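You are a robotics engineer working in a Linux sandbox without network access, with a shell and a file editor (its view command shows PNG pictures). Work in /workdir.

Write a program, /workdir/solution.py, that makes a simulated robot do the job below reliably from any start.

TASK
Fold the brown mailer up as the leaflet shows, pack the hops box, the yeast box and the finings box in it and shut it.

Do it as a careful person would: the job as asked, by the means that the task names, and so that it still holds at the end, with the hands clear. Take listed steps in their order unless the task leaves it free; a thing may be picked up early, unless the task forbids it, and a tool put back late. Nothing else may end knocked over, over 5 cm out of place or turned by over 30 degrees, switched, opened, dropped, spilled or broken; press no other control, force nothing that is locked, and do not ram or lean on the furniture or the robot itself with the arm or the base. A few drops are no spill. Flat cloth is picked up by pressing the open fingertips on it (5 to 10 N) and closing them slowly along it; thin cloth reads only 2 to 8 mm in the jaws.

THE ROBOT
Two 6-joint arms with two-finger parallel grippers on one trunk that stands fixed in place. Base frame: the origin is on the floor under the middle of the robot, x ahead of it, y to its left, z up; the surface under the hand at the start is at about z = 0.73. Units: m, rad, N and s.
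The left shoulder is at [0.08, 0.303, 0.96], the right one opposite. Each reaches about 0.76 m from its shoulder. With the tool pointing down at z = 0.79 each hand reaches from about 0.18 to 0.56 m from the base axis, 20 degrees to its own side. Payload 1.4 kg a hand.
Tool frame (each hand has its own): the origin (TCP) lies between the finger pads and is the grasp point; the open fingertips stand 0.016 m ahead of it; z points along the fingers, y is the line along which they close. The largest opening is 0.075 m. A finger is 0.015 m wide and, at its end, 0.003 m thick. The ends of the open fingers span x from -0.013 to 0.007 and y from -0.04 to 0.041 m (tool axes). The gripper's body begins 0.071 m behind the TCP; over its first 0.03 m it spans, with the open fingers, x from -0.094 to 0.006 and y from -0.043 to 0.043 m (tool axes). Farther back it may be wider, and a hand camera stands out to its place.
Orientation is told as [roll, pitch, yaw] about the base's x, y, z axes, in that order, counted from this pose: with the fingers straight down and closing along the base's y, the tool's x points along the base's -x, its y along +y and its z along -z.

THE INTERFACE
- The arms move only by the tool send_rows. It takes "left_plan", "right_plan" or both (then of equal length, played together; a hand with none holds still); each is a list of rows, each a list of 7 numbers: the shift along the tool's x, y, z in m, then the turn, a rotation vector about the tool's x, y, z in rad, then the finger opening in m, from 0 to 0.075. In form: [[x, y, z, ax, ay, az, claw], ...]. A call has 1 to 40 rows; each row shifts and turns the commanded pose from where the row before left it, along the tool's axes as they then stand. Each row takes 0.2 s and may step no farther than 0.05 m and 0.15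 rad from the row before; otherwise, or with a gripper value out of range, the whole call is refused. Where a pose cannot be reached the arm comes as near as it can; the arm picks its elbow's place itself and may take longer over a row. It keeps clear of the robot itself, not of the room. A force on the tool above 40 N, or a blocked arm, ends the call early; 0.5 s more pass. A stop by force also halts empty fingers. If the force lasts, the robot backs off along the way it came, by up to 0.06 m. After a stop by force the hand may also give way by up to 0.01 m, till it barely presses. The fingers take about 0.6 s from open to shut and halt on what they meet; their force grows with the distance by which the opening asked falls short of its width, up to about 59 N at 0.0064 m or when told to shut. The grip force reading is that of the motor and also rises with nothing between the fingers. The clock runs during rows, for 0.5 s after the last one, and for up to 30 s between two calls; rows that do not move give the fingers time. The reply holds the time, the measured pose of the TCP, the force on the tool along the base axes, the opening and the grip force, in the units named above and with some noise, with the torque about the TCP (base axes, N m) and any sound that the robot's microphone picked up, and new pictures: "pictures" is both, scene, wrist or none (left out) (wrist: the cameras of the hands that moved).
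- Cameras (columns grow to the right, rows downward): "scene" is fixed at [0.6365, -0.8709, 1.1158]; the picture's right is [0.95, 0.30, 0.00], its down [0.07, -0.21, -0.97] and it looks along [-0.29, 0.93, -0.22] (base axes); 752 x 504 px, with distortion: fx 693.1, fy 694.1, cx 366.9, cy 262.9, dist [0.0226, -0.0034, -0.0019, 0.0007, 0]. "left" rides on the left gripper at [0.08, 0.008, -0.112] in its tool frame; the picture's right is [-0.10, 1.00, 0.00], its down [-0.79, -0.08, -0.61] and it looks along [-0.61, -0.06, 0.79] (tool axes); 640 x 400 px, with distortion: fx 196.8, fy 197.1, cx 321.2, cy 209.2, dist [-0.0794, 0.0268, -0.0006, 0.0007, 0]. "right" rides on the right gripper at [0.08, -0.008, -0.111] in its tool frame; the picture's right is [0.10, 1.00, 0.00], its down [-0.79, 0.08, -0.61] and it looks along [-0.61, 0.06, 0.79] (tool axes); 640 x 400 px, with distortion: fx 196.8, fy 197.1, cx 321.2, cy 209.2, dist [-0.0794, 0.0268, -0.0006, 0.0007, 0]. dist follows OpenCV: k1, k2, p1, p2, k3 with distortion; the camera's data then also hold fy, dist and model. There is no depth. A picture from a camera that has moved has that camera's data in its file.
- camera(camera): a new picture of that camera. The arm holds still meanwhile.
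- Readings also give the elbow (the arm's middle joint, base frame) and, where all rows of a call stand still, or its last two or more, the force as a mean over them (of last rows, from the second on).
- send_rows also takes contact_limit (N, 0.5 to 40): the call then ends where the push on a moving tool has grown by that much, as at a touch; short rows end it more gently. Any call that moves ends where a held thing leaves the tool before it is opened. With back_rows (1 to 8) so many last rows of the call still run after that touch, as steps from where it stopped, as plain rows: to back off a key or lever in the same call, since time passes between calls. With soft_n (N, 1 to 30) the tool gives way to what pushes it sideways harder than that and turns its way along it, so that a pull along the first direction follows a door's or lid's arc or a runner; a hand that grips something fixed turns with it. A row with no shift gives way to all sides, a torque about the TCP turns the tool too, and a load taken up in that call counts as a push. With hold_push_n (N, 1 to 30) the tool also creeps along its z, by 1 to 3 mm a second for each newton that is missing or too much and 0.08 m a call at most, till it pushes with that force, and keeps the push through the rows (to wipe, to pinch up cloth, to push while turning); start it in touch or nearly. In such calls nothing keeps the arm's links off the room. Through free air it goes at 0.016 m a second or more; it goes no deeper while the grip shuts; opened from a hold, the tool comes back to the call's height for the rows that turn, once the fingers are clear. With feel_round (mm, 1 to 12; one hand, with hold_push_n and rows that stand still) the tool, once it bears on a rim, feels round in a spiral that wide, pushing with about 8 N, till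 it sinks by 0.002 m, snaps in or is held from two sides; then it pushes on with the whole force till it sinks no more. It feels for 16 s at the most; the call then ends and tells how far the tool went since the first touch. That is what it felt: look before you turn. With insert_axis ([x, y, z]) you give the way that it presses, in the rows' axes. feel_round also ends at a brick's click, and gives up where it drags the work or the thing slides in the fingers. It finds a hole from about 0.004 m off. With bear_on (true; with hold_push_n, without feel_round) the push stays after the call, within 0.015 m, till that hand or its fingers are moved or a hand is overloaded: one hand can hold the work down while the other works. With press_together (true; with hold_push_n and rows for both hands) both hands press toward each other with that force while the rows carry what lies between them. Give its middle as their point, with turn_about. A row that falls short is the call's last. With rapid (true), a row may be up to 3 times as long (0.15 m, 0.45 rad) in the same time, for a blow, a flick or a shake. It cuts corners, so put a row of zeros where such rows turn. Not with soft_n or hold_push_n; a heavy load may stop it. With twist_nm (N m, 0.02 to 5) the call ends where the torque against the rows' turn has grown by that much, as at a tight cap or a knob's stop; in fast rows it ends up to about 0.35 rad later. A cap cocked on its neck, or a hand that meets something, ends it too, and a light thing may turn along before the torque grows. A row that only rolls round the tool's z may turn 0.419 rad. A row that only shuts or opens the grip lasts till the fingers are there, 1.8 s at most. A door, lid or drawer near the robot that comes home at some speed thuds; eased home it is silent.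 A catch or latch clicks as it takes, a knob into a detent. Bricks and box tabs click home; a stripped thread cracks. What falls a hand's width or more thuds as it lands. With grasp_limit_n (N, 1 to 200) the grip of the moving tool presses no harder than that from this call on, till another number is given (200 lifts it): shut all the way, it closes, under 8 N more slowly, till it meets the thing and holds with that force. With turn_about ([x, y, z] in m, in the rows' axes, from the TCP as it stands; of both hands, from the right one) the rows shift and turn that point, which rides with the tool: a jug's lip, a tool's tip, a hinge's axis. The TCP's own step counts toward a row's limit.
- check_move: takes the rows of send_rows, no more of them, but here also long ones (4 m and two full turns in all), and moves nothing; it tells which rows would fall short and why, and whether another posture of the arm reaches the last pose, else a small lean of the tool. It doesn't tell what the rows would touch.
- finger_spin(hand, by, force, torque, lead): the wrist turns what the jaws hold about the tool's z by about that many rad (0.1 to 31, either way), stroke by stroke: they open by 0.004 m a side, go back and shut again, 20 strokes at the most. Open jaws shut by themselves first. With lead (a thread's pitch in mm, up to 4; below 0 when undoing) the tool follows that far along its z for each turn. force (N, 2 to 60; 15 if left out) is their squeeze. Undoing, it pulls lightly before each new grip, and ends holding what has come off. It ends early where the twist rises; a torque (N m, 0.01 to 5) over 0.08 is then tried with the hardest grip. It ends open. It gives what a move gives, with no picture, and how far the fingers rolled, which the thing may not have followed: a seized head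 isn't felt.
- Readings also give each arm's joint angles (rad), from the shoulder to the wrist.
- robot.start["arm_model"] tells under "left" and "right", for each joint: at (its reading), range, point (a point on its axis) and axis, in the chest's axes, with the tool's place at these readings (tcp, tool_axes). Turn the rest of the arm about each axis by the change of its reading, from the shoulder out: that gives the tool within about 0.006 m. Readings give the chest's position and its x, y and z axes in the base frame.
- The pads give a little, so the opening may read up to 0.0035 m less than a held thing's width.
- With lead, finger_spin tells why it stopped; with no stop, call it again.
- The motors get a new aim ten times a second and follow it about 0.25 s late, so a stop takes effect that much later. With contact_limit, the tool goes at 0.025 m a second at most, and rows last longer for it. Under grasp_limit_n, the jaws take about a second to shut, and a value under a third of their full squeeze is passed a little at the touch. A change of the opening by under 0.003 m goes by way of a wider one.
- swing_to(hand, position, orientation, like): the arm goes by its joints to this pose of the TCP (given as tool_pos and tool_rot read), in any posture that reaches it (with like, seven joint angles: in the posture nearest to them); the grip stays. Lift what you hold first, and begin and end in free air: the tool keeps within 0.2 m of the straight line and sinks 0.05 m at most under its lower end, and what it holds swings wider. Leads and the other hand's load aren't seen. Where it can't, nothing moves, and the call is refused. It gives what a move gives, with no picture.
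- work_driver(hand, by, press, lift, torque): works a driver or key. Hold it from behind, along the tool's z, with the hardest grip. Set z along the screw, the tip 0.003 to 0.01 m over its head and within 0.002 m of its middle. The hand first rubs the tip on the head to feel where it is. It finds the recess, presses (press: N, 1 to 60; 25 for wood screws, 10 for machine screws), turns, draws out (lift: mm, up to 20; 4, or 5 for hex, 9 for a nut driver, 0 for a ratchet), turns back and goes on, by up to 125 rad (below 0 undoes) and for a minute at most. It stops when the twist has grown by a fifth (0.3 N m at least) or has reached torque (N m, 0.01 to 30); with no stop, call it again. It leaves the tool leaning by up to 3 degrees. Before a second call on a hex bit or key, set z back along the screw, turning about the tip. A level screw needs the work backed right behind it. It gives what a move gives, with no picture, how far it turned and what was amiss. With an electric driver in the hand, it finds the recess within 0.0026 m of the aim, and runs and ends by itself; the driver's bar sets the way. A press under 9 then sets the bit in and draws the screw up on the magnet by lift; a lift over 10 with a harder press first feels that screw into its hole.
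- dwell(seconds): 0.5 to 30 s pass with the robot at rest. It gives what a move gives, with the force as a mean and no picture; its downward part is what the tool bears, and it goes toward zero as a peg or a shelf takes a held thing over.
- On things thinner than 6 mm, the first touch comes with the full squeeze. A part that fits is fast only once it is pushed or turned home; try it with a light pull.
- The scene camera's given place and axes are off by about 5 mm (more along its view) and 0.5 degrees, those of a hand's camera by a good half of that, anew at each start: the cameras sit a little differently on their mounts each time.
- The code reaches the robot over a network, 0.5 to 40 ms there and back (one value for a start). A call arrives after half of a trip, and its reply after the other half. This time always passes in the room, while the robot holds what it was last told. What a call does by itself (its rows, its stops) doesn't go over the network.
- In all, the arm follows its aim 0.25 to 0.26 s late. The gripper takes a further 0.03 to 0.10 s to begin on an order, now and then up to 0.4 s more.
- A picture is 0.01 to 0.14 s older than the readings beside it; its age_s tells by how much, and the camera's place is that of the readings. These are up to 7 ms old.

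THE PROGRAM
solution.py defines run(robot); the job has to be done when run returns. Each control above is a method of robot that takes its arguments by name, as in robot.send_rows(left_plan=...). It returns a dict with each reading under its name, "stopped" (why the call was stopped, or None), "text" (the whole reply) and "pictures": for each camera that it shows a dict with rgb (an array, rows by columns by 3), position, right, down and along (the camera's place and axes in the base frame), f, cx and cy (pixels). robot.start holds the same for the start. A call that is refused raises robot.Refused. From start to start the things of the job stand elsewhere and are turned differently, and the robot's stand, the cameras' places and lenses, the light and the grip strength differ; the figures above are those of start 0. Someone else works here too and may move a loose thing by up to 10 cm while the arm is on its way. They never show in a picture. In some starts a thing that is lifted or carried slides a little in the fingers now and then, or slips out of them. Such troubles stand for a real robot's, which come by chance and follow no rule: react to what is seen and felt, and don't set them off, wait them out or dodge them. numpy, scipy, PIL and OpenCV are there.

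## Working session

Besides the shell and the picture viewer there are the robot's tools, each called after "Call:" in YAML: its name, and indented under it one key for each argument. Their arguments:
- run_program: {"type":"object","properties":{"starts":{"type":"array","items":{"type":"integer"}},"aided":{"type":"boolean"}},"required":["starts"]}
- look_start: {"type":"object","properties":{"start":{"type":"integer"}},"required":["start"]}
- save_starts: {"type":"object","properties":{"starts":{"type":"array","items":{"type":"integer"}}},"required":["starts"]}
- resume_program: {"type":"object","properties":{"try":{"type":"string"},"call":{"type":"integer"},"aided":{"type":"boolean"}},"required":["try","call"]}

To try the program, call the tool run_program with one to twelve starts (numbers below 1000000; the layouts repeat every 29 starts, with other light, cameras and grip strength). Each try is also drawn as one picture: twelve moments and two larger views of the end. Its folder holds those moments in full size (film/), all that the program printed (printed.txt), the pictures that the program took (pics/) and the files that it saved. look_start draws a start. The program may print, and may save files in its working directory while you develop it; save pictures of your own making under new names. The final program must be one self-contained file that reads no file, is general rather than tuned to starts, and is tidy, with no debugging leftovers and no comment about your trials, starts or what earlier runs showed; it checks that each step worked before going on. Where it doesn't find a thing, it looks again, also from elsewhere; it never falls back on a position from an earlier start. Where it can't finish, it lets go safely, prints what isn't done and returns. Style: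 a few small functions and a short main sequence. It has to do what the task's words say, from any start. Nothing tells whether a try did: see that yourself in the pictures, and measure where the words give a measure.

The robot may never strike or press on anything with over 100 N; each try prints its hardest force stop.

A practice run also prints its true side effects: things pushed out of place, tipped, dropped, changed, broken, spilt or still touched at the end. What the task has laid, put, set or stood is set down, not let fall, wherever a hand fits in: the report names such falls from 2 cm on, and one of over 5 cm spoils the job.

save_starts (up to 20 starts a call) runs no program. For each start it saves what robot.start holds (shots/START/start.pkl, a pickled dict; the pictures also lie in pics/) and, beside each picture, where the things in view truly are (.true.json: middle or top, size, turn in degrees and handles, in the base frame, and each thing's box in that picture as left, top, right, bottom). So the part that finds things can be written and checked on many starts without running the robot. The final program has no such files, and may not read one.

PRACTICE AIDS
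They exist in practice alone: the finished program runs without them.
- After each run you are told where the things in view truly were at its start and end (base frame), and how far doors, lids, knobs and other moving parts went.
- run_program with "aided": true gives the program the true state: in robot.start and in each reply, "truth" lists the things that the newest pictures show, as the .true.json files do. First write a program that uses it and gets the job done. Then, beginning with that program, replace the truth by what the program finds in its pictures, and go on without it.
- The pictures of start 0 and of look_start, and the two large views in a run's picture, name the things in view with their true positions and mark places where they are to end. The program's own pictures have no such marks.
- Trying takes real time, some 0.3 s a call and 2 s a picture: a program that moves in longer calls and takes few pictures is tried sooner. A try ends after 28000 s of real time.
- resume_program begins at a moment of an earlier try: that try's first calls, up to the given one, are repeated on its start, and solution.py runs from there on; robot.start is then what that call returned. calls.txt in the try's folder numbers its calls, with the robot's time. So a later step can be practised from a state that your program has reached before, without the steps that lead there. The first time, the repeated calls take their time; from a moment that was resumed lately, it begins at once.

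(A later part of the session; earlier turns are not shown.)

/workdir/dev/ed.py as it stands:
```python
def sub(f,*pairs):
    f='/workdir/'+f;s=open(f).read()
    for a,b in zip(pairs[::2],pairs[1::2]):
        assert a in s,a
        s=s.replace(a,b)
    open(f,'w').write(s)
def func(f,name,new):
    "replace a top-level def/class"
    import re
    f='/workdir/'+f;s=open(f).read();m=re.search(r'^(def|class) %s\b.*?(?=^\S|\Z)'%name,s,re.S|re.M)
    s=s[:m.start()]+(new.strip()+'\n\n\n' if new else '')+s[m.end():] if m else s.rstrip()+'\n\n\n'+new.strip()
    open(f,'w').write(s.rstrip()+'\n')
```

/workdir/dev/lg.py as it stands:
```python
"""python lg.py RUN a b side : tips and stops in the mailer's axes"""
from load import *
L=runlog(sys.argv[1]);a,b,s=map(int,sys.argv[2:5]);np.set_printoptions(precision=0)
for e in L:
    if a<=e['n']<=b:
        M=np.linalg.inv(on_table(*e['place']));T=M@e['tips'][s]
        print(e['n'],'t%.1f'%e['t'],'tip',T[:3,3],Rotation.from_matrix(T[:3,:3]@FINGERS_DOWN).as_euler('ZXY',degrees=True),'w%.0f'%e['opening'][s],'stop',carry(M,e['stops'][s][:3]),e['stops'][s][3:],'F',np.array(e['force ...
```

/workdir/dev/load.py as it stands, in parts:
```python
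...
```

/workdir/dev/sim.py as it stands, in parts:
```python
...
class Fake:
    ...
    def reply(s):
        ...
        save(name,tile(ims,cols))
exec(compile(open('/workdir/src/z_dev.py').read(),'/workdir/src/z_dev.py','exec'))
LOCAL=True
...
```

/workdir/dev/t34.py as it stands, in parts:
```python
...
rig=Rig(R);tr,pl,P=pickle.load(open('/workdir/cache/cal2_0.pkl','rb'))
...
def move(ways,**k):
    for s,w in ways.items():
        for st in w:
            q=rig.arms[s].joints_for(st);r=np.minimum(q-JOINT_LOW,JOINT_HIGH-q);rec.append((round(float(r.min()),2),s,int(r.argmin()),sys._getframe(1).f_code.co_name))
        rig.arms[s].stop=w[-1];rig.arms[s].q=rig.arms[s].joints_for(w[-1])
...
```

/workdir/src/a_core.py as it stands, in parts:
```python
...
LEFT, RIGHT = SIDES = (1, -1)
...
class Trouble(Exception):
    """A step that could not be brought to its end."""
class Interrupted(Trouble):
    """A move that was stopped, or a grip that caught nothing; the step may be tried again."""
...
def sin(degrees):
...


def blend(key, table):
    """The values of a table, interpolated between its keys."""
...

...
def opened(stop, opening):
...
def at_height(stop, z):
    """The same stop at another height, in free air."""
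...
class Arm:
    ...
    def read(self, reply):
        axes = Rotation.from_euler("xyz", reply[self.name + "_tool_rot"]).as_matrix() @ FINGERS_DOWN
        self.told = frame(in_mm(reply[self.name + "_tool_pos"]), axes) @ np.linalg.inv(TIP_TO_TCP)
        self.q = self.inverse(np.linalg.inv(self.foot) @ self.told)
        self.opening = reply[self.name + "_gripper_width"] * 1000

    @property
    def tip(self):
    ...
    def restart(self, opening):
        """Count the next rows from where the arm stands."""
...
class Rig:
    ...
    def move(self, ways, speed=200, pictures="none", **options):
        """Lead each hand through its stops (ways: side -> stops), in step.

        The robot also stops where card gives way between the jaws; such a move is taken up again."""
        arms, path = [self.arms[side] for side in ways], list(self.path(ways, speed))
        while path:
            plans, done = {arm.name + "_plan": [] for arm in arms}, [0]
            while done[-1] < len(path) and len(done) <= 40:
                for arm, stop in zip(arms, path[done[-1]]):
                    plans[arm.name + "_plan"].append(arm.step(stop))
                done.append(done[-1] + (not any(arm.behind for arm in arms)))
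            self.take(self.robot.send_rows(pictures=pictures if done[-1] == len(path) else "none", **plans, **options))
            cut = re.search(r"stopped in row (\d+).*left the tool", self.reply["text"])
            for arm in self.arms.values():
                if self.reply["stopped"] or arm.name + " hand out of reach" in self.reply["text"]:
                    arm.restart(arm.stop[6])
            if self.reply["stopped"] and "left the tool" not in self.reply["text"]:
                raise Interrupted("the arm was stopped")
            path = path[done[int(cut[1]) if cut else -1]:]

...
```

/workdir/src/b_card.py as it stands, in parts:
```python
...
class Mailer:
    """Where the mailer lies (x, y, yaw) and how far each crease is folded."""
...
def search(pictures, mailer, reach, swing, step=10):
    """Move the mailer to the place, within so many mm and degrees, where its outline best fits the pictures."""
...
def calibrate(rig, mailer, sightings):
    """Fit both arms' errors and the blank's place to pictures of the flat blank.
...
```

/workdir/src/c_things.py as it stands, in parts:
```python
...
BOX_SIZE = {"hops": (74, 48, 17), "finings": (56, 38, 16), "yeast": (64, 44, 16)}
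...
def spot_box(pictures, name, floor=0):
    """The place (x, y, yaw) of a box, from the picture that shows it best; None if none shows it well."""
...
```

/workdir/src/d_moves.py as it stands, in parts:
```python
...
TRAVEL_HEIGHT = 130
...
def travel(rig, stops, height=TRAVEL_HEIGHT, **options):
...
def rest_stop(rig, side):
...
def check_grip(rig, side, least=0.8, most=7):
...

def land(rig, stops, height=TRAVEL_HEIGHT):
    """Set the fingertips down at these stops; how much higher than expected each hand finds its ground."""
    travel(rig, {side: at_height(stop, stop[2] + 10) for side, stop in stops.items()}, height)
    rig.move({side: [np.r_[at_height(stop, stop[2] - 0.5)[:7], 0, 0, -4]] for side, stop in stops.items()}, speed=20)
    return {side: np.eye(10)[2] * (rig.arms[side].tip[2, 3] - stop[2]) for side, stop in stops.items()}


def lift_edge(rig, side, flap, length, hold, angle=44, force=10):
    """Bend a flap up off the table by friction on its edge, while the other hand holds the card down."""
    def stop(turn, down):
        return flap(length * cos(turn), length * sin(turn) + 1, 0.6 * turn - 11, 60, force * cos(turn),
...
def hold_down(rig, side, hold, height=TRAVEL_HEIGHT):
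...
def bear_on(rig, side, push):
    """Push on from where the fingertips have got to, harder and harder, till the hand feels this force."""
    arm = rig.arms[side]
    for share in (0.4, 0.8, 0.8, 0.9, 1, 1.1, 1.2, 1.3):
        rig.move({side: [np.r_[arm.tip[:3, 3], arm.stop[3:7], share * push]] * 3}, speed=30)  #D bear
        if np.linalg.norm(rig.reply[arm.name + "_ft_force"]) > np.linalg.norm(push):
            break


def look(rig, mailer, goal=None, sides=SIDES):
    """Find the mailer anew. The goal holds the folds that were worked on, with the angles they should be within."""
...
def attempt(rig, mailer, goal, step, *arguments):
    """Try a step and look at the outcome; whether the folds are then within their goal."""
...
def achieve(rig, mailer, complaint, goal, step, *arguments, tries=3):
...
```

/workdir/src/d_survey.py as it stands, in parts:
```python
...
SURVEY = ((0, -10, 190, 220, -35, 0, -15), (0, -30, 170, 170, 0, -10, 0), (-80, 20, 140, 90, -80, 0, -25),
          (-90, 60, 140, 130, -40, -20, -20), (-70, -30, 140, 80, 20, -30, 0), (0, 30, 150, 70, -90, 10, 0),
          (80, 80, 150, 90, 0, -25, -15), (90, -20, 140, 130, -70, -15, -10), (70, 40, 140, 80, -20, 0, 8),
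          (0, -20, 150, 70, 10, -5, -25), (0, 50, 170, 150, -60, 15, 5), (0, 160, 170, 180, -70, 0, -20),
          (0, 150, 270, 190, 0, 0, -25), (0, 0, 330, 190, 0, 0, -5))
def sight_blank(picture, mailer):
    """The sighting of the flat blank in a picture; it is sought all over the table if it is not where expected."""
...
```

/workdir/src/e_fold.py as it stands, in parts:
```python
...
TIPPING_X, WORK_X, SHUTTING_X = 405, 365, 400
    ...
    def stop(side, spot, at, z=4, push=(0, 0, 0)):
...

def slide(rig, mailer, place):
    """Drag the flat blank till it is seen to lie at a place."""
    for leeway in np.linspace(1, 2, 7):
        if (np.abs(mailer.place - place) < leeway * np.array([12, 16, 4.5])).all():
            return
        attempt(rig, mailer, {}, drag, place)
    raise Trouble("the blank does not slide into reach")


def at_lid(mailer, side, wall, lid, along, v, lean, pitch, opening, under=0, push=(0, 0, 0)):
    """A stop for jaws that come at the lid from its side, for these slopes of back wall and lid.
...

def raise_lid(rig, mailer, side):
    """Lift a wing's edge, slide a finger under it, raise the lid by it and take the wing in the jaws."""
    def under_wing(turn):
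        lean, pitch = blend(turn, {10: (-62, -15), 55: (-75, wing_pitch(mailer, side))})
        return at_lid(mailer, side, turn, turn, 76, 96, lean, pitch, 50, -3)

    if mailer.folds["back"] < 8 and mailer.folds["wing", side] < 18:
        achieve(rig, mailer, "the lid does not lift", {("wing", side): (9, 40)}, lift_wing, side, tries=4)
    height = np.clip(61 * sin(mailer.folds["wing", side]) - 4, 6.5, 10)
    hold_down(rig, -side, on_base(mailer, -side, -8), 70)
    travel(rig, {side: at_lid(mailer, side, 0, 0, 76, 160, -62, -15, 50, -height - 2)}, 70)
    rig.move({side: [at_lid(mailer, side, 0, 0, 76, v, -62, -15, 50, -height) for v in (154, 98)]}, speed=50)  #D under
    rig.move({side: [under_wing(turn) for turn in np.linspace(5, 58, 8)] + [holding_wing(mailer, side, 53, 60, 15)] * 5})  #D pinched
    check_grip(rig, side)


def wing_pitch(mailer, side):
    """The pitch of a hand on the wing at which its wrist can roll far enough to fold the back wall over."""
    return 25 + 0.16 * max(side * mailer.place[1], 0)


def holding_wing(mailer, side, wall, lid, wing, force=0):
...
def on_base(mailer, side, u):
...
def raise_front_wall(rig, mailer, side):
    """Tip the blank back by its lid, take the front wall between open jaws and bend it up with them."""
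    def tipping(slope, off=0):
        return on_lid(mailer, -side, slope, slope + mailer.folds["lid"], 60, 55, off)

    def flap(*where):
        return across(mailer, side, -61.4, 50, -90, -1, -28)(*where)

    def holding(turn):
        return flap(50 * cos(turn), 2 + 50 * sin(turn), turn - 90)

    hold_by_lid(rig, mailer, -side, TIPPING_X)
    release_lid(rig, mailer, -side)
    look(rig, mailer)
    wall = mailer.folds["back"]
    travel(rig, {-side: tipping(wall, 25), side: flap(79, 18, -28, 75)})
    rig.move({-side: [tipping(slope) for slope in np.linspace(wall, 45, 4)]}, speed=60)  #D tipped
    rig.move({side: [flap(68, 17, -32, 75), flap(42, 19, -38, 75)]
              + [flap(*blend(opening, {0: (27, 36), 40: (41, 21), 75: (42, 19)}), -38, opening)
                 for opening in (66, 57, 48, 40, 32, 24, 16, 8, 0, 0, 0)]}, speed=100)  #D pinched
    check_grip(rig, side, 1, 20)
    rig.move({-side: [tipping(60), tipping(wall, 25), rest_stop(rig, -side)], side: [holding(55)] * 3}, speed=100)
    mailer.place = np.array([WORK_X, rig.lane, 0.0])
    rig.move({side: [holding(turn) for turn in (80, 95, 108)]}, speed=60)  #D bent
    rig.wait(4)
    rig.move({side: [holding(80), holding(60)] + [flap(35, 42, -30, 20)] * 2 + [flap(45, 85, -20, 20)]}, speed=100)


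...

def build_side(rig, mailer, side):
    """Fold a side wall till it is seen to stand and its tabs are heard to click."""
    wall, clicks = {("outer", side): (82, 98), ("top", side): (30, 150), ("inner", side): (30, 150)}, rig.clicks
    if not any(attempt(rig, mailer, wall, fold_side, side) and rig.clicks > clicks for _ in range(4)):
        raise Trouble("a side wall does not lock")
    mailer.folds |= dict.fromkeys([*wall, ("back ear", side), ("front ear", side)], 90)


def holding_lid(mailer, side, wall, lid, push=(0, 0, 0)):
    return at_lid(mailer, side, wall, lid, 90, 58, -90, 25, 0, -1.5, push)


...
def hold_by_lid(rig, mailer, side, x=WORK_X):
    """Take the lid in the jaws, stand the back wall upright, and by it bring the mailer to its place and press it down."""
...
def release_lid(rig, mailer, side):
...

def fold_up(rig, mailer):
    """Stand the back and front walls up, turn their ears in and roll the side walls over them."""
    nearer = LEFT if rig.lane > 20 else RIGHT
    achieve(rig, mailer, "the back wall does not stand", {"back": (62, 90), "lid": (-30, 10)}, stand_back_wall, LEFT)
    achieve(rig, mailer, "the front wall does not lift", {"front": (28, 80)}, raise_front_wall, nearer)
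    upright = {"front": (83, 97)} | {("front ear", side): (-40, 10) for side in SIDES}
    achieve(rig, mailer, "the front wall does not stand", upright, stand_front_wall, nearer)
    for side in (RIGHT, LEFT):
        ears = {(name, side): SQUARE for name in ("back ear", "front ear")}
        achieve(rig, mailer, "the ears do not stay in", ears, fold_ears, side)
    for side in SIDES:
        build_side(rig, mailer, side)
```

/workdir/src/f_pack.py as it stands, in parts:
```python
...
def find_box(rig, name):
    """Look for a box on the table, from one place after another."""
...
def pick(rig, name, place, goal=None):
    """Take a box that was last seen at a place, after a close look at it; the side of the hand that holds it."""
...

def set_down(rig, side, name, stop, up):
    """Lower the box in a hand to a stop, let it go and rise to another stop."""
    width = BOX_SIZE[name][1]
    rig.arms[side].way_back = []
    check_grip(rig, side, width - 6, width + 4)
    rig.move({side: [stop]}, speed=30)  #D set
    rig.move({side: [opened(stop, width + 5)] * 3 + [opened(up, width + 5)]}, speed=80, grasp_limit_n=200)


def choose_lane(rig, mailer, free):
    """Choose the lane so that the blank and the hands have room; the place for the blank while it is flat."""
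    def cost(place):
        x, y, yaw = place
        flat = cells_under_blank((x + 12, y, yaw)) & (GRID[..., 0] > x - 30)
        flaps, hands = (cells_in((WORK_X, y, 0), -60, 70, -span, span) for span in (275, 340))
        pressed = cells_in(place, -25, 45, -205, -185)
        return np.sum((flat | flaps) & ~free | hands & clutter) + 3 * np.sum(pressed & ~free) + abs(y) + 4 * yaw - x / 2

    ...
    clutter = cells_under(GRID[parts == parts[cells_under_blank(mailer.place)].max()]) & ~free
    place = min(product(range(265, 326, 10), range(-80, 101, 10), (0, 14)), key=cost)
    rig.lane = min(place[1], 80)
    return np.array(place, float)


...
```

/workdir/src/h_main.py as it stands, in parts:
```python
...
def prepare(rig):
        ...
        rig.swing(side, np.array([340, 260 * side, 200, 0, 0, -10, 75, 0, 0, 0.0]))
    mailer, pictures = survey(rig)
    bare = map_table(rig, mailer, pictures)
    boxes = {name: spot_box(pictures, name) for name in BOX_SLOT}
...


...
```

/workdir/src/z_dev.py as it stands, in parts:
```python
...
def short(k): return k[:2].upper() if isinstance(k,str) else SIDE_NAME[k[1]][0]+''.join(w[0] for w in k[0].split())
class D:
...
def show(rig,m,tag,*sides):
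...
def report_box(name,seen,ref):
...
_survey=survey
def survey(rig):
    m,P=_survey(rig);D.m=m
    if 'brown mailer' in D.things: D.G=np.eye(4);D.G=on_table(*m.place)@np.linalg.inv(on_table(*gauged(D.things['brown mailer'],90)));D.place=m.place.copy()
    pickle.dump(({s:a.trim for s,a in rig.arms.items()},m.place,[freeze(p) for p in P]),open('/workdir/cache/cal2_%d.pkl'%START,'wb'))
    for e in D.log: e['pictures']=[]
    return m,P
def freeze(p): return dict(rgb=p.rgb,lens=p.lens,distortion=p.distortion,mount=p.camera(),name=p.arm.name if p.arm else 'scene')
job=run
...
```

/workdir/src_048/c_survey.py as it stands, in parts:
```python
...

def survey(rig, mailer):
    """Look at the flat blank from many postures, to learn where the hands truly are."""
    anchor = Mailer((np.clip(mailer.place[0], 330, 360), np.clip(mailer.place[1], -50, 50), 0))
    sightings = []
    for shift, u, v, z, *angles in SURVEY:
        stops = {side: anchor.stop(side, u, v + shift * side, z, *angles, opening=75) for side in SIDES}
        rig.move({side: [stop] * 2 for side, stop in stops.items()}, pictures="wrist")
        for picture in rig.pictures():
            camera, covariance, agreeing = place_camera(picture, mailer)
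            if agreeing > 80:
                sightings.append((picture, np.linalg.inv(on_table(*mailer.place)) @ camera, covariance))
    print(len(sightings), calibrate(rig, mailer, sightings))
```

View /workdir/v/a.png

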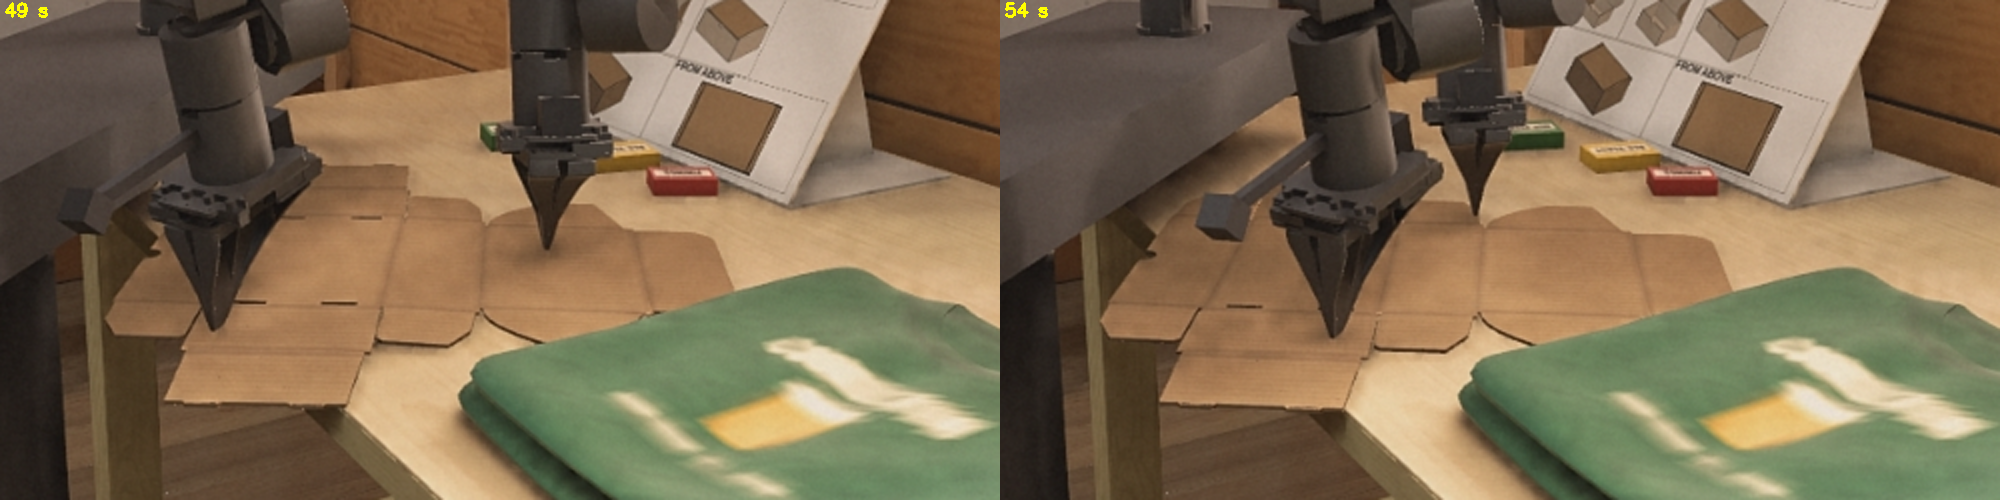

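```bash
cd /workdir; grep -H calibrated runs/0[67]*/notes.txt | sed 's/runs.//;s/.notes.txt:16 calibrated//' | tr '\n' ';'; echo; cd dev; python lg.py 072_start0 47 54 1 | cut -c1-170| sed 's/stop.*F/F/'; sed -n '/^def robust_fit/,$p' ../src/b_card.py
```

```text
061_start0 19 0.58 2.22;061_start12 26 0.6 1.81;061_start17 28 0.53 1.58;061_start4 28 0.57 1.99;067_start0 17 0.61 1.74;067_start1 27 0.54 1.59;067_start17 28 0.56 1.43;067_start2 26 0.57 1.6;067_start3 27 0.6 1.53;067_start4 28 0.57 1.62;072_start0 19 0.63 2.12;072_start1 27 0.55 1.68;072_start4 28 0.55 1.77;072_start5 27 0.55 1.78;072_start6 28 0.47 1.6;072_start7 25 0.53 1.63;073_start0 17 0.69 1.83;073_start10 26 0.53 1.61;073_start11 28 0.57 1.81;073_start7 25 0.58 1.68;073_start8 28 0.7 1.66;073_start9 28 0.45 1.81;074_start0 16 0.71 1.5;074_start10 26 0.55 1.71;074_start12 26 0.57 1.55;074_start13 27 0.56 1.75;074_start14 23 0.54 1.93;074_start7 25 0.47 1.53;
47 t144.0 tip [ 96. 117.  13.] [-114.    0.  -10.] w0 F [0. 0. 3.]
48 t145.4 tip [ 95. 120.   3.] [-113.   -0.  -10.] w0 F [-2. -0. 19.]
49 t150.5 tip [117.  93.   2.] [-68.   0.  -7.] w0 F [-7.  6. 11.]
50 t151.9 tip [120.  93.  28.] [-68.   1.  -7.] w0 F [ 0.  1. -3.]
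51 t155.2 tip [-56. 206. 190.] [-48.   0. -35.] w75 F [3. 1. 1.]
52 t160.3 tip [ 38. 132.  12.] [-68.  -0. -10.] w0 F [-0.  0.  2.]
53 t161.7 tip [ 37. 133.   3.] [-68.  -0. -10.] w0 F [-1.  0. 11.]
54 t163.6 tip [ 32. 135.   2.] [-69.   2. -12.] w0 F [ 4. -5.  9.]
def robust_fit(misses, values, usual, spread, noise, outlier=1, rounds=4):
    """Values that make the misses small, heeding outliers little, and their covariance."""
    for _ in range(rounds):
        now = misses(values)
        slopes = np.array([(misses(values + step) - now) / step.sum() for step in np.diag(spread * 1e-3)]).T
        weights = 1 / (noise ** 2 + (now / outlier) ** 2)
        covariance = np.linalg.inv(slopes.T @ (slopes * weights[:, None]) + np.diag(spread ** -2.0))
        values = values - covariance @ (slopes.T @ (weights * now) + (values - usual) / spread ** 2)
    return values, covariance


def search(pictures, mailer, reach, swing, step=10):
    """Move the mailer to the place, within so many mm and degrees, where its outline best fits the pictures."""
    outlines = [Outline(picture, picture.camera(), mailer) for picture in pictures]
    steps = np.arange(-reach, reach + 1, step)
    shifts = np.stack(np.meshgrid(steps, steps, 0), -1).reshape(-1, 3)
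    places, scores = [], []
    for turn in np.arange(-swing, swing + 0.1, step * 0.4):
        motion = on_table(*(mailer.place + (0, 0, turn))) @ np.linalg.inv(on_table(*mailer.place))
        gaps = [outline.pair(outline.picture.camera(), carry(motion, outline.ends[:, None, ::2]) + shifts[:, None])[2]
                for outline in outlines]
        places.extend(mailer.place + shifts + (0, 0, turn))
        scores.extend((1 / (1 + (np.hstack(gaps) / (0.45 * step)) ** 2)).sum(1))
    mailer.place = places[np.argmax(scores)]


def support(pictures, mailer, blur=1.5):
    """How much of the outline finds an edge in the pictures, and how much of it should show."""
    outlines = [Outline(picture, picture.camera(), mailer) for picture in pictures]
    return np.sum([(outline.weights @ np.exp(-(outline.gaps / blur) ** 2 / 2), outline.weights.sum()) for outline in outlines], 0)


def merit(pictures, mailer, blur=1.5):
    return support(pictures, mailer, blur) @ (1, -0.35)


def refine(pictures, mailer, names):
    """Adjust the mailer's place and these folds till its outline lies on the edges near by."""
    def posed(values):
        return Mailer(values[:3], mailer.folds | dict(zip(names, values[3:])))

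    def misses(values):
        points = posed(values).rims()[0]
        return np.concatenate([outline.misses(camera, points, within) for outline, camera in zip(outlines, cameras)])

    values = usual = np.r_[mailer.place, [mailer.folds[name] for name in names]]
    cameras = [picture.camera() for picture in pictures]
    for within in (6, 4, 2.5):
        outlines = [Outline(picture, camera, posed(values)) for picture, camera in zip(pictures, cameras)]
        values, _ = robust_fit(misses, values, usual, np.full(len(values), 5.0), within / 3, rounds=2)
    return posed(values)


def track(pictures, mailer, ranges, reach=40):
    """The mailer as the pictures show it, within reach of where it was and with folds within these ranges."""
    mailer = Mailer(mailer.place, mailer.folds)
    search(pictures, mailer, reach, 0.4 * min(reach, 100), 8)
    for blur in (2.5, 1.5):
        mailer = refine(pictures, mailer, ranges)
        for name, (low, high) in ranges.items():
            options = [Mailer(mailer.place, mailer.folds | {name: angle}) for angle in np.arange(low, high, 4)]
            mailer = max(options + [mailer], key=lambda option: merit(pictures, option, blur))
    return refine(pictures, mailer, ranges)


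def place_camera(picture, mailer):
    """Where the camera truly is, going by the flat blank: its frame, the covariance, the edges that agree."""
    camera, points, error = picture.camera(), mailer.rims()[0], np.zeros(6)
    for within in (24, 20, 16, 12, 8, 5, 3, 2):
        outline = Outline(picture, camera @ nudge(error), mailer)
        spread = np.r_[[12] * 3, [0.05] * 3] * (0.45 if within > 6 else 1)
        error, covariance = robust_fit(lambda x: outline.misses(camera @ nudge(x), points, within), error, 0, spread,
                                       max(0.5, within / 6))
    return camera @ nudge(error), covariance, int((outline.gaps < 1.2).sum())


def finger_marks(picture):
    """Points on the fingertips, in the hand's frame, with the pixels at which they show."""
    for finger in (1, -1):
        mark = np.array([7.2, finger * (picture.opening / 2 + 1.1), -3])
        x, y = np.round(picture.project(picture.mount, mark)).astype(int) - 14
        crop = cv2.resize(picture.rgb[y:y + 28, x:x + 28].max(2).astype(np.float32), None, fx=5, fy=5,
                          interpolation=cv2.INTER_CUBIC)
        dark, light = np.percentile(crop[-20:], 8), np.median(crop[:50])
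        mask = crop < (dark + light) / 2
        top = np.argmax(mask.sum(1) >= 6)
        if light > 2 * dark and 5 < top < 120 and 6 <= mask[top + 6].sum() < 40:
            yield mark, np.array([x, y]) + (np.array([np.flatnonzero(mask[top + 6]).mean(), top]) - 2) / 5


def calibrate(rig, mailer, sightings):
    """Fit both arms' errors and the blank's place to pictures of the flat blank.

    A sighting is a picture, the camera's frame in the mailer's axes and that frame's covariance."""
    arms, size = list(rig.arms.values()), len(TRIM_USUAL)
    slack = np.diag(np.r_[[0.4] * 3, [0.0015] * 3] ** 2)
    weights = [np.linalg.cholesky(np.linalg.inv(4 * covariance + slack)).T for _, _, covariance in sightings]
    marks = [(picture, *mark) for picture, _, _ in sightings if picture.opening > 70 for mark in finger_marks(picture)]

    def misses(values):
        trims = {arm: TRIM_USUAL + TRIM_SPREAD * values[k * size:(k + 1) * size] for k, arm in enumerate(arms)}
        blank = on_table(*(mailer.place + values[-3:]))
        views = [weight @ difference(blank @ camera, picture.camera(trims[picture.arm]))
                 for (picture, camera, _), weight in zip(sightings, weights)]
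        tips = [(picture.project(picture.mount @ nudge(trims[picture.arm][12:18]), mark) - pixel) / 0.5
                for picture, mark, pixel in marks]
        return np.concatenate(views + tips)

    values = np.concatenate([(arm.trim - TRIM_USUAL) / TRIM_SPREAD for arm in arms] + [np.zeros(3)])
    for outlier in (30, 6, 3, 2.5):
        values, _ = robust_fit(misses, values, 0, np.r_[np.ones(2 * size), 50, 50, 10], 1, outlier, rounds=1)
    for k, arm in enumerate(arms):
        arm.trim = TRIM_USUAL + TRIM_SPREAD * values[k * size:(k + 1) * size]
    quality = np.median(np.abs(misses(values)))
    mailer.place += values[-3:]
    note('calibrated', len(sightings), round(quality, 2), round(np.percentile(np.abs(misses(np.r_[values[:-3], 0, 0, 0])), 90), 2)) if len(sightings) > 6 else 0  #D
    return quality
```

```bash
cd /workdir/dev; cat > t35.py <<'E'
from load import *
for r in sorted(glob.glob('/workdir/runs/'+sys.argv[1])):
    L=pickle.load(open(r+'/log.pkl','rb'));o=[]
    for a,e in zip(L,L[1:]):
        for s in SIDES:
            if e['stops'][s][9]==-4 and a['stops'][s][9]==0: o.append('%s%+.0f/%+.0f'%('LR'[s<0],e['force'][s][2]-a['force'][s][2],e['tips'][s][2,3]-e['stops'][s][2]))
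    print(r[14:],*o)
E
python t35.py '07[234]*'
```

```text
072_start0 L+16/-1 R+10/-0 L+9/-1 R+9/+0 L+21/+1 R+12/+0 R+21/+1 R+15/-1
072_start1 L+4/+0 R+7/-1 L+11/+1 R+13/+0 R+19/+1 R+17/+2 L+10/+1 R+11/+1
072_start4 L+4/-1 R+7/-1 L+14/-0 R+10/-0 R+19/+0 R+20/+0 L+9/+0 R+10/+1
072_start5 L+5/-0 R+5/-0 L+16/+0 R+11/+0 R+17/+1 R+18/+1 L+9/+1 R+9/+1
072_start6 L+5/-1 R+6/-1 L+12/-0 R+13/-0 R+19/+1 R+17/+1 L+9/+0 R+16/+0
072_start7 L+5/-1 R+7/-0 L+15/-0 R+13/+1 R+21/+1 R+24/+1 L+10/-0 L+8/+0 R+14/+0
073_start0 L+1/-0 R+6/+1 L+3/-0 R+3/+0 L+16/+0 R+11/+1 L+21/+1 L+26/-0 L+21/+1
073_start10 L+8/-0 R+8/+0 L+19/+0 R+14/+1 R+20/+2 R+26/+1 R+19/+2 R+24/+1 R+21/+1 R+22/+1
073_start11 L+7/-2 R+4/+0 L+13/-1 R+14/+1 R+21/+1 R+14/+1 L+12/-0 R+11/+1
073_start7 L+2/-1 R+6/-0 L+15/-1 R+13/+1 R+23/+1 R+20/+1 L+8/+1 R+10/+1
073_start8 L+6/-1 R+4/-1 L+15/-1 R+10/+0 R+19/+0 R+12/+1 L+9/+0 R+4/+1
073_start9 L+5/-1 R+4/-0 L+13/-0 R+9/+0 R+21/+1 R+19/+1 L+10/+0 R+10/+1
074_start0 L-1/+0 R+7/+0 L-0/+0 R+6/+0 L+0/+0 R+3/+0 L+0/-0 R+4/+0 L+1/+0 R+6/+0 L+0/+0 R+9/-0 L-0/+0 R+5/+0
074_start10 L+9/-0 R+7/+0 L+17/+1 R+14/+1 R+28/+1 R+28/+1 L+11/+1 R+12/+1
074_start12 L-1/+1 R+4/+0 L+12/+0 R+14/+1 R+22/+1 R+24/+1 L+8/+0 R+11/+1
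074_start13 L+5/-1 R+6/-0 L+13/+0 R+11/+1 R+15/+2 R+15/+2 L+13/+1 R+9/+1
074_start14 L+4/-1 R-0/+0 L+15/-0 R+11/+0 R+16/+1 R+14/+0 L+11/+0 R+13/+0
074_start7 L+6/-1 R+4/-0 L+20/-1 R+14/+1 R+19/+1 R+21/+1 L+10/-0 R+9/+1
```

```bash
cd /workdir/dev; python - <<'E'
from ed import *
sub('src/a_core.py','''        The robot also stops where card gives way between the jaws; such a move is taken up again."""
''','''        A move is taken up again where it ends because card gave way between the jaws or a hand fell a little short."""
''','''            cut = re.search(r"stopped in row (\\d+).*left the tool", self.reply["text"])
            for arm in self.arms.values():
                if self.reply["stopped"] or arm.name + " hand out of reach" in self.reply["text"]:
                    arm.restart(arm.stop[6])
            if self.reply["stopped"] and "left the tool" not in self.reply["text"]:
                raise Interrupted("the arm was stopped")
            path = path[done[int(cut[1]) if cut else -1]:]
''','''            slipped, short = (words in self.reply["text"] for words in ("left the tool", "out of reach"))
            cut = re.search(r"row (\\d+).*(left the tool|short by)", self.reply["text"])
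            passed = max(done[int(cut[1]) if cut else -1], short)
            for arm in self.arms.values() if self.reply["stopped"] else arms * short:
                arm.restart(arm.stop[6])
            if self.reply["stopped"] and not slipped:
                raise Interrupted("an arm was stopped")
            lack = max(np.linalg.norm(arm.tip[:3, 3] - stop[:3]) for arm, stop in zip(arms, path[passed - 1]))
            if short and lack > 30 and pictures != "wrist":
                raise Interrupted("a hand cannot get there")
            path = path[passed:]
''')
func('src/d_moves.py','land','''
def land(rig, stops, height=TRAVEL_HEIGHT):
    """Set the fingertips down at these stops; how much higher than expected each hand feels its ground."""
    travel(rig, {side: at_height(stop, stop[2] + 10) for side, stop in stops.items()}, height)
    hovering = {side: rig.arms[side].force[2] for side in stops}
    for depth in (0.5, 2.5, 4.5, 6.5):
        rig.move({side: [np.r_[at_height(stops[side], stops[side][2] - depth)[:7], 0, 0, -4]] for side in hovering}, speed=20)
        hovering = {side: force for side, force in hovering.items() if rig.arms[side].force[2] < force + 3}
    return {side: np.eye(10)[2] * (rig.arms[side].tip[2, 3] - stop[2]) for side, stop in stops.items()}
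''')
sub('src/d_moves.py','rig.reply[arm.name + "_ft_force"]','arm.force')
sub('src/a_core.py','''_gripper_width"] * 1000
''','''_gripper_width"] * 1000
        self.force = reply[self.name + "_ft_force"]
''')
func('src/d_survey.py','survey','''
def survey(rig, mailer):
    """Look at the flat blank from many postures, to learn where it lies and where the hands truly are.

    Gives the pictures and the share of them that showed the blank well."""
    for _ in range(3):
        pictures, sightings = [], []
        for shift, u, v, z, *angles in SURVEY:
            anchor = Mailer((np.clip(mailer.place[0], 330, 360), np.clip(mailer.place[1], -50, 50), 0))
            stops = {side: anchor.stop(side, u, v + shift * side, z, *angles, opening=75) for side in SIDES}
            rig.move({side: [stop] * 2 for side, stop in stops.items()}, pictures="wrist")
            pictures += rig.pictures()
            sightings += filter(None, (sight_blank(picture, mailer) for picture in pictures[-2:]))
            if 0 < len(sightings) < 6:
                calibrate(rig, mailer, sightings)
        if len(sightings) > 12 and calibrate(rig, mailer, sightings) < 1:
            return pictures, len(sightings) / len(pictures)
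    raise Trouble("the flat mailer is not to be seen")
''')
sub('src/h_main.py','''    mailer, pictures = survey(rig)
''','''    mailer = Mailer((340, 0, 0))
    pictures, well_seen = survey(rig, mailer)
''','''    slide(rig, mailer, place)
''','''    slide(rig, mailer, place)
    if well_seen < 0.8:
        survey(rig, mailer)
        look(rig, mailer)
''')
sub('src/z_dev.py','''def survey(rig):
    m,P=_survey(rig);D.m=m''','''def survey(rig,m):
    P,w=_survey(rig,m);D.m=m''',"    pickle.dump(({s:a.trim","    if D.n<30: pickle.dump(({s:a.trim",'    return m,P\n','    return P,w\n')
func('src/e_fold.py','raise_lid','''
def raise_lid(rig, mailer, side):
    """Lift a wing's edge, slide a finger under it, raise the lid by it and take the wing in the jaws."""
    def under_wing(turn, v=96, under=-3):
        lean, pitch = blend(turn, {10: (-62, -15), 55: (-75, wing_pitch(mailer, side))})
        return at_lid(mailer, side, turn, turn, 76, v, lean, pitch, 50, under)

    slope = mailer.folds["back"] + mailer.folds["lid"] / 2 if mailer.folds["back"] > 8 else 0
    if not slope and mailer.folds["wing", side] < 18:
        achieve(rig, mailer, "the lid does not lift", {("wing", side): (9, 40)}, lift_wing, side, tries=4)
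    under = min(slope - np.clip(61 * sin(mailer.folds["wing", side]) - 4, 6.5, 10), 22)
    hold_down(rig, -side, on_base(mailer, -side, -8), 70)
    travel(rig, {side: under_wing(slope, 160, under - 2)}, 70)
    rig.move({side: [under_wing(slope, v, under) for v in (154, 98)]}, speed=50)  #D under
    rig.move({side: [under_wing(turn) for turn in np.linspace(slope + 5, 58, 8)]
              + [holding_wing(mailer, side, 53, 60, 15)] * 5})  #D pinched
    check_grip(rig, side)
''')
func('src/e_fold.py','build_side','''
def build_side(rig, mailer, side):
    """Fold a side wall till it is seen to stand and its tabs are heard to click."""
    wall, clicks = {("outer", side): (82, 98), ("top", side): (30, 150), ("inner", side): (30, 150)}, rig.clicks
    for _ in range(4):
        attempt(rig, mailer, wall, fold_side, side)
        if abs(mailer.folds["outer", side] - 90) < 10 and rig.clicks > clicks:
            mailer.folds |= dict.fromkeys([*wall, ("back ear", side), ("front ear", side)], 90)
            return
    raise Trouble("a side wall does not lock")
''')
func('src/f_pack.py','set_down','''
def set_down(rig, side, name, stop, up):
    """Lower the box in a hand to a stop, let it go and rise to another stop."""
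    arm, width = rig.arms[side], BOX_SIZE[name][1]
    check_grip(rig, side, width - 6, width + 4)
    with suppress(Interrupted):
        rig.move({side: [stop]}, speed=30)  #D set
    if arm.tip[2, 3] > stop[2] + 15:
        raise Interrupted("the box does not get down")
    arm.way_back = []
    rig.move({side: [opened(stop, width + 5)] * 3 + [opened(up, width + 5)]}, speed=80, grasp_limit_n=200)
''')
func('src/f_pack.py','pack','''
def look_inside(rig, mailer, name):
    """The place of a box as it shows from above the mailer; None if it does not show."""
    side = LEFT if mailer.place[1] > 0 else RIGHT
    above = mailer.stop(side, -12, -15, 140, -90, 0, 0, 75)
    rig.move({side: [at_height(above, 170), above], -side: [rest_stop(rig, -side)] * 2}, pictures="wrist")
    seen = spot_box(rig.pictures(), name, 3)
    report_box(name, seen, mailer.place)  #D
    rig.move({side: [at_height(above, 170), rest_stop(rig, side)]})
    return seen


def pack(rig, mailer, name, place):
    """Put a box in the mailer and see that it lies there."""
    for _ in range(3):
        if (np.abs(mailer.place - (WORK_X, rig.lane, 0)) > (35, 30, 10)).any():
            attempt(rig, mailer, {}, move_by_lid, LEFT if mailer.place[1] > 0 else RIGHT, WORK_X)
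        attempt(rig, mailer, {}, put_in, pick(rig, name, place), name)
        seen = look_inside(rig, mailer, name)
        place = find_box(rig, name) if seen is None else seen
        if np.linalg.norm(place[:2] - mailer.place[:2]) < 85:
            return
    raise Trouble(f"the {name} box does not stay in the hand")
''')
sub('src/e_fold.py','''    hold_by_lid(rig, mailer, -side, TIPPING_X)
    release_lid(rig, mailer, -side)
''','''    move_by_lid(rig, mailer, -side, TIPPING_X)
''','''def fold_up(''','''def move_by_lid(rig, mailer, side, x):
    hold_by_lid(rig, mailer, side, x)
    release_lid(rig, mailer, side)


def fold_up(''')
sub('src/e_fold.py','25 + 0.16 * max(side * mailer.place[1], 0)','25 + 0.16 * np.clip(side * mailer.place[1], 0, 100)')
E
sed -i 's/^for pl in .*/for pl in [(325,100,14),(315,110,10),(335,90,18),(315,90,18),(335,110,18),(335,110,10)]:/; s/rec.append((round(float(r.min()),2)/rec.append((round(float(r.min()),2)/' t34.py; python t34.py; sed -n '/^class Mailer/,/^class Edges/p' ../src/b_card.py
```

```text
(325, 100, 14) clutter 0 edge 47 [(0.12, 1, 2, 'stand_back_wall'), (0.05, -1, 2, 'travel')]
(315, 110, 10) clutter 0 edge 30 [(0.05, 1, 5, 'stand_back_wall'), (0.25, -1, 2, 'travel')]
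(335, 90, 18) clutter 3 edge 65 [(0.05, 1, 5, 'travel'), (-0.23, -1, 2, 'travel')]
(315, 90, 18) clutter 0 edge 45 [(0.04, 1, 2, 'stand_back_wall'), (0.05, -1, 2, 'travel')]
(335, 110, 18) clutter 3 edge 84 [(0.1, 1, 2, 'stand_back_wall'), (-0.24, -1, 2, 'travel')]
(335, 110, 10) clutter 3 edge 50 [(0.09, 1, 3, 'stand_back_wall'), (0.06, -1, 2, 'travel')]
class Mailer:
    """Where the mailer lies (x, y, yaw) and how far each crease is folded."""

    def __init__(self, place, folds=None):
        self.place = np.array(place, float)
        self.folds = dict(folds or dict.fromkeys(PANELS, 0.0))

    def frames(self):
        """For each panel, the frame that takes it from the flat blank to where it is."""
        frames = {None: on_table(*self.place)}
        for name, (parent, crease, way, _) in PANELS.items():
            axes = turned(np.radians(self.folds[name]) * np.array([way[1], -way[0], 0]))
            pivot = np.array([*crease, 1.5])
            frames[name] = frames[parent] @ frame(pivot - axes @ pivot, axes)
        del frames[None]
        return frames

    def rims(self):
        """Points on the panels' rims, with the outward direction and the face's normal at each."""
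        parts = [(carry(matrix, RIMS[name][0]), RIMS[name][1] @ matrix[:3, :3].T,
                  np.tile(matrix[:3, 2], (len(RIMS[name][0]), 1))) for name, matrix in self.frames().items()]
        return [np.concatenate(column) for column in zip(*parts)]

    def hit(self, eye, points):
        """How far beyond each point the ray from the eye first meets card."""
        nearest = np.full(len(points), np.inf)
        for name, matrix in self.frames().items():
            start, rays = carry(np.linalg.inv(matrix), eye), (points - eye) @ matrix[:3, :3]
            reach = (1.5 - start[2]) / (rays[:, 2] + 1e-9)
            spots = start + rays * reach[:, None]
            met = (reach > 0) & (spots @ HULLS[name][:, :3].T < HULLS[name][:, 3] + 0.5).all(1)
            nearest[met] = np.minimum(nearest, reach)[met]
        return (nearest - 1) * np.linalg.norm(points - eye, axis=1)

    def stop(self, side, u, v, z, yaw=0, lean=0, pitch=0, opening=0, finger=0, push=(0, 0, 0)):
        """A stop for a hand, given for the left side in the mailer's axes and mirrored for the right.

        With finger +1 or -1 the place is that of the pad on the hand's +y or -y side."""
        middle = np.array([u, v, z]) - hand_axes(yaw, lean, pitch)[:, 1] * finger * opening / 2
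        place = carry(on_table(*self.place), middle * (1, side, 1))
        force = on_table(*self.place)[:3, :3] @ np.multiply(push, (1, side, 1))
        return np.r_[place, self.place[2] + yaw * side, lean * side, pitch, opening, force]

    def stop_on(self, side, folds, point, angles, opening=0, finger=0, push=(0, 0, 0)):
        """A stop that is given on the flat blank and goes along with the last of these folded panels."""
        folds = {name if name in PANELS else (name, LEFT): angle for name, angle in folds.items()}
        panel = Mailer((0, 0, 0), dict.fromkeys(PANELS, 0) | folds).frames()[list(folds)[-1]]
        axes = panel[:3, :3] @ hand_axes(*angles) @ FINGERS_DOWN
        return self.stop(side, *carry(panel, point), *Rotation.from_matrix(axes).as_euler("ZXY", degrees=True),
                         opening, finger, push)


# ---------------------------------------------------------------- seeing the card

class Edges:
```

```bash
cd /workdir/dev; python - <<'E'
from ed import *
sub('src/f_pack.py','''    place = min(product(range(265, 326, 10), range(-80, 101, 10), (0, 14)), key=cost)
''','''    square, askew = product(range(265, 326, 10), range(-80, 81, 10), [0]), product((290, 310), (60, 80, 100), [14])
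    place = min([*square, *askew], key=cost)
''')
E
python t31.py 0; cd ..; ./mk x21
```

```text
unseen hops
0 [310. 100.  14.] 80
    park hops [ 127.  484. -101.] [365. 450.  26.] 0.11031201285322823
    park finings [614. 263. 144.] [460. 425.  17.] 17.0155029296875
    park yeast [586. 181.  29.] [575. 305.   1.] 21.0
```

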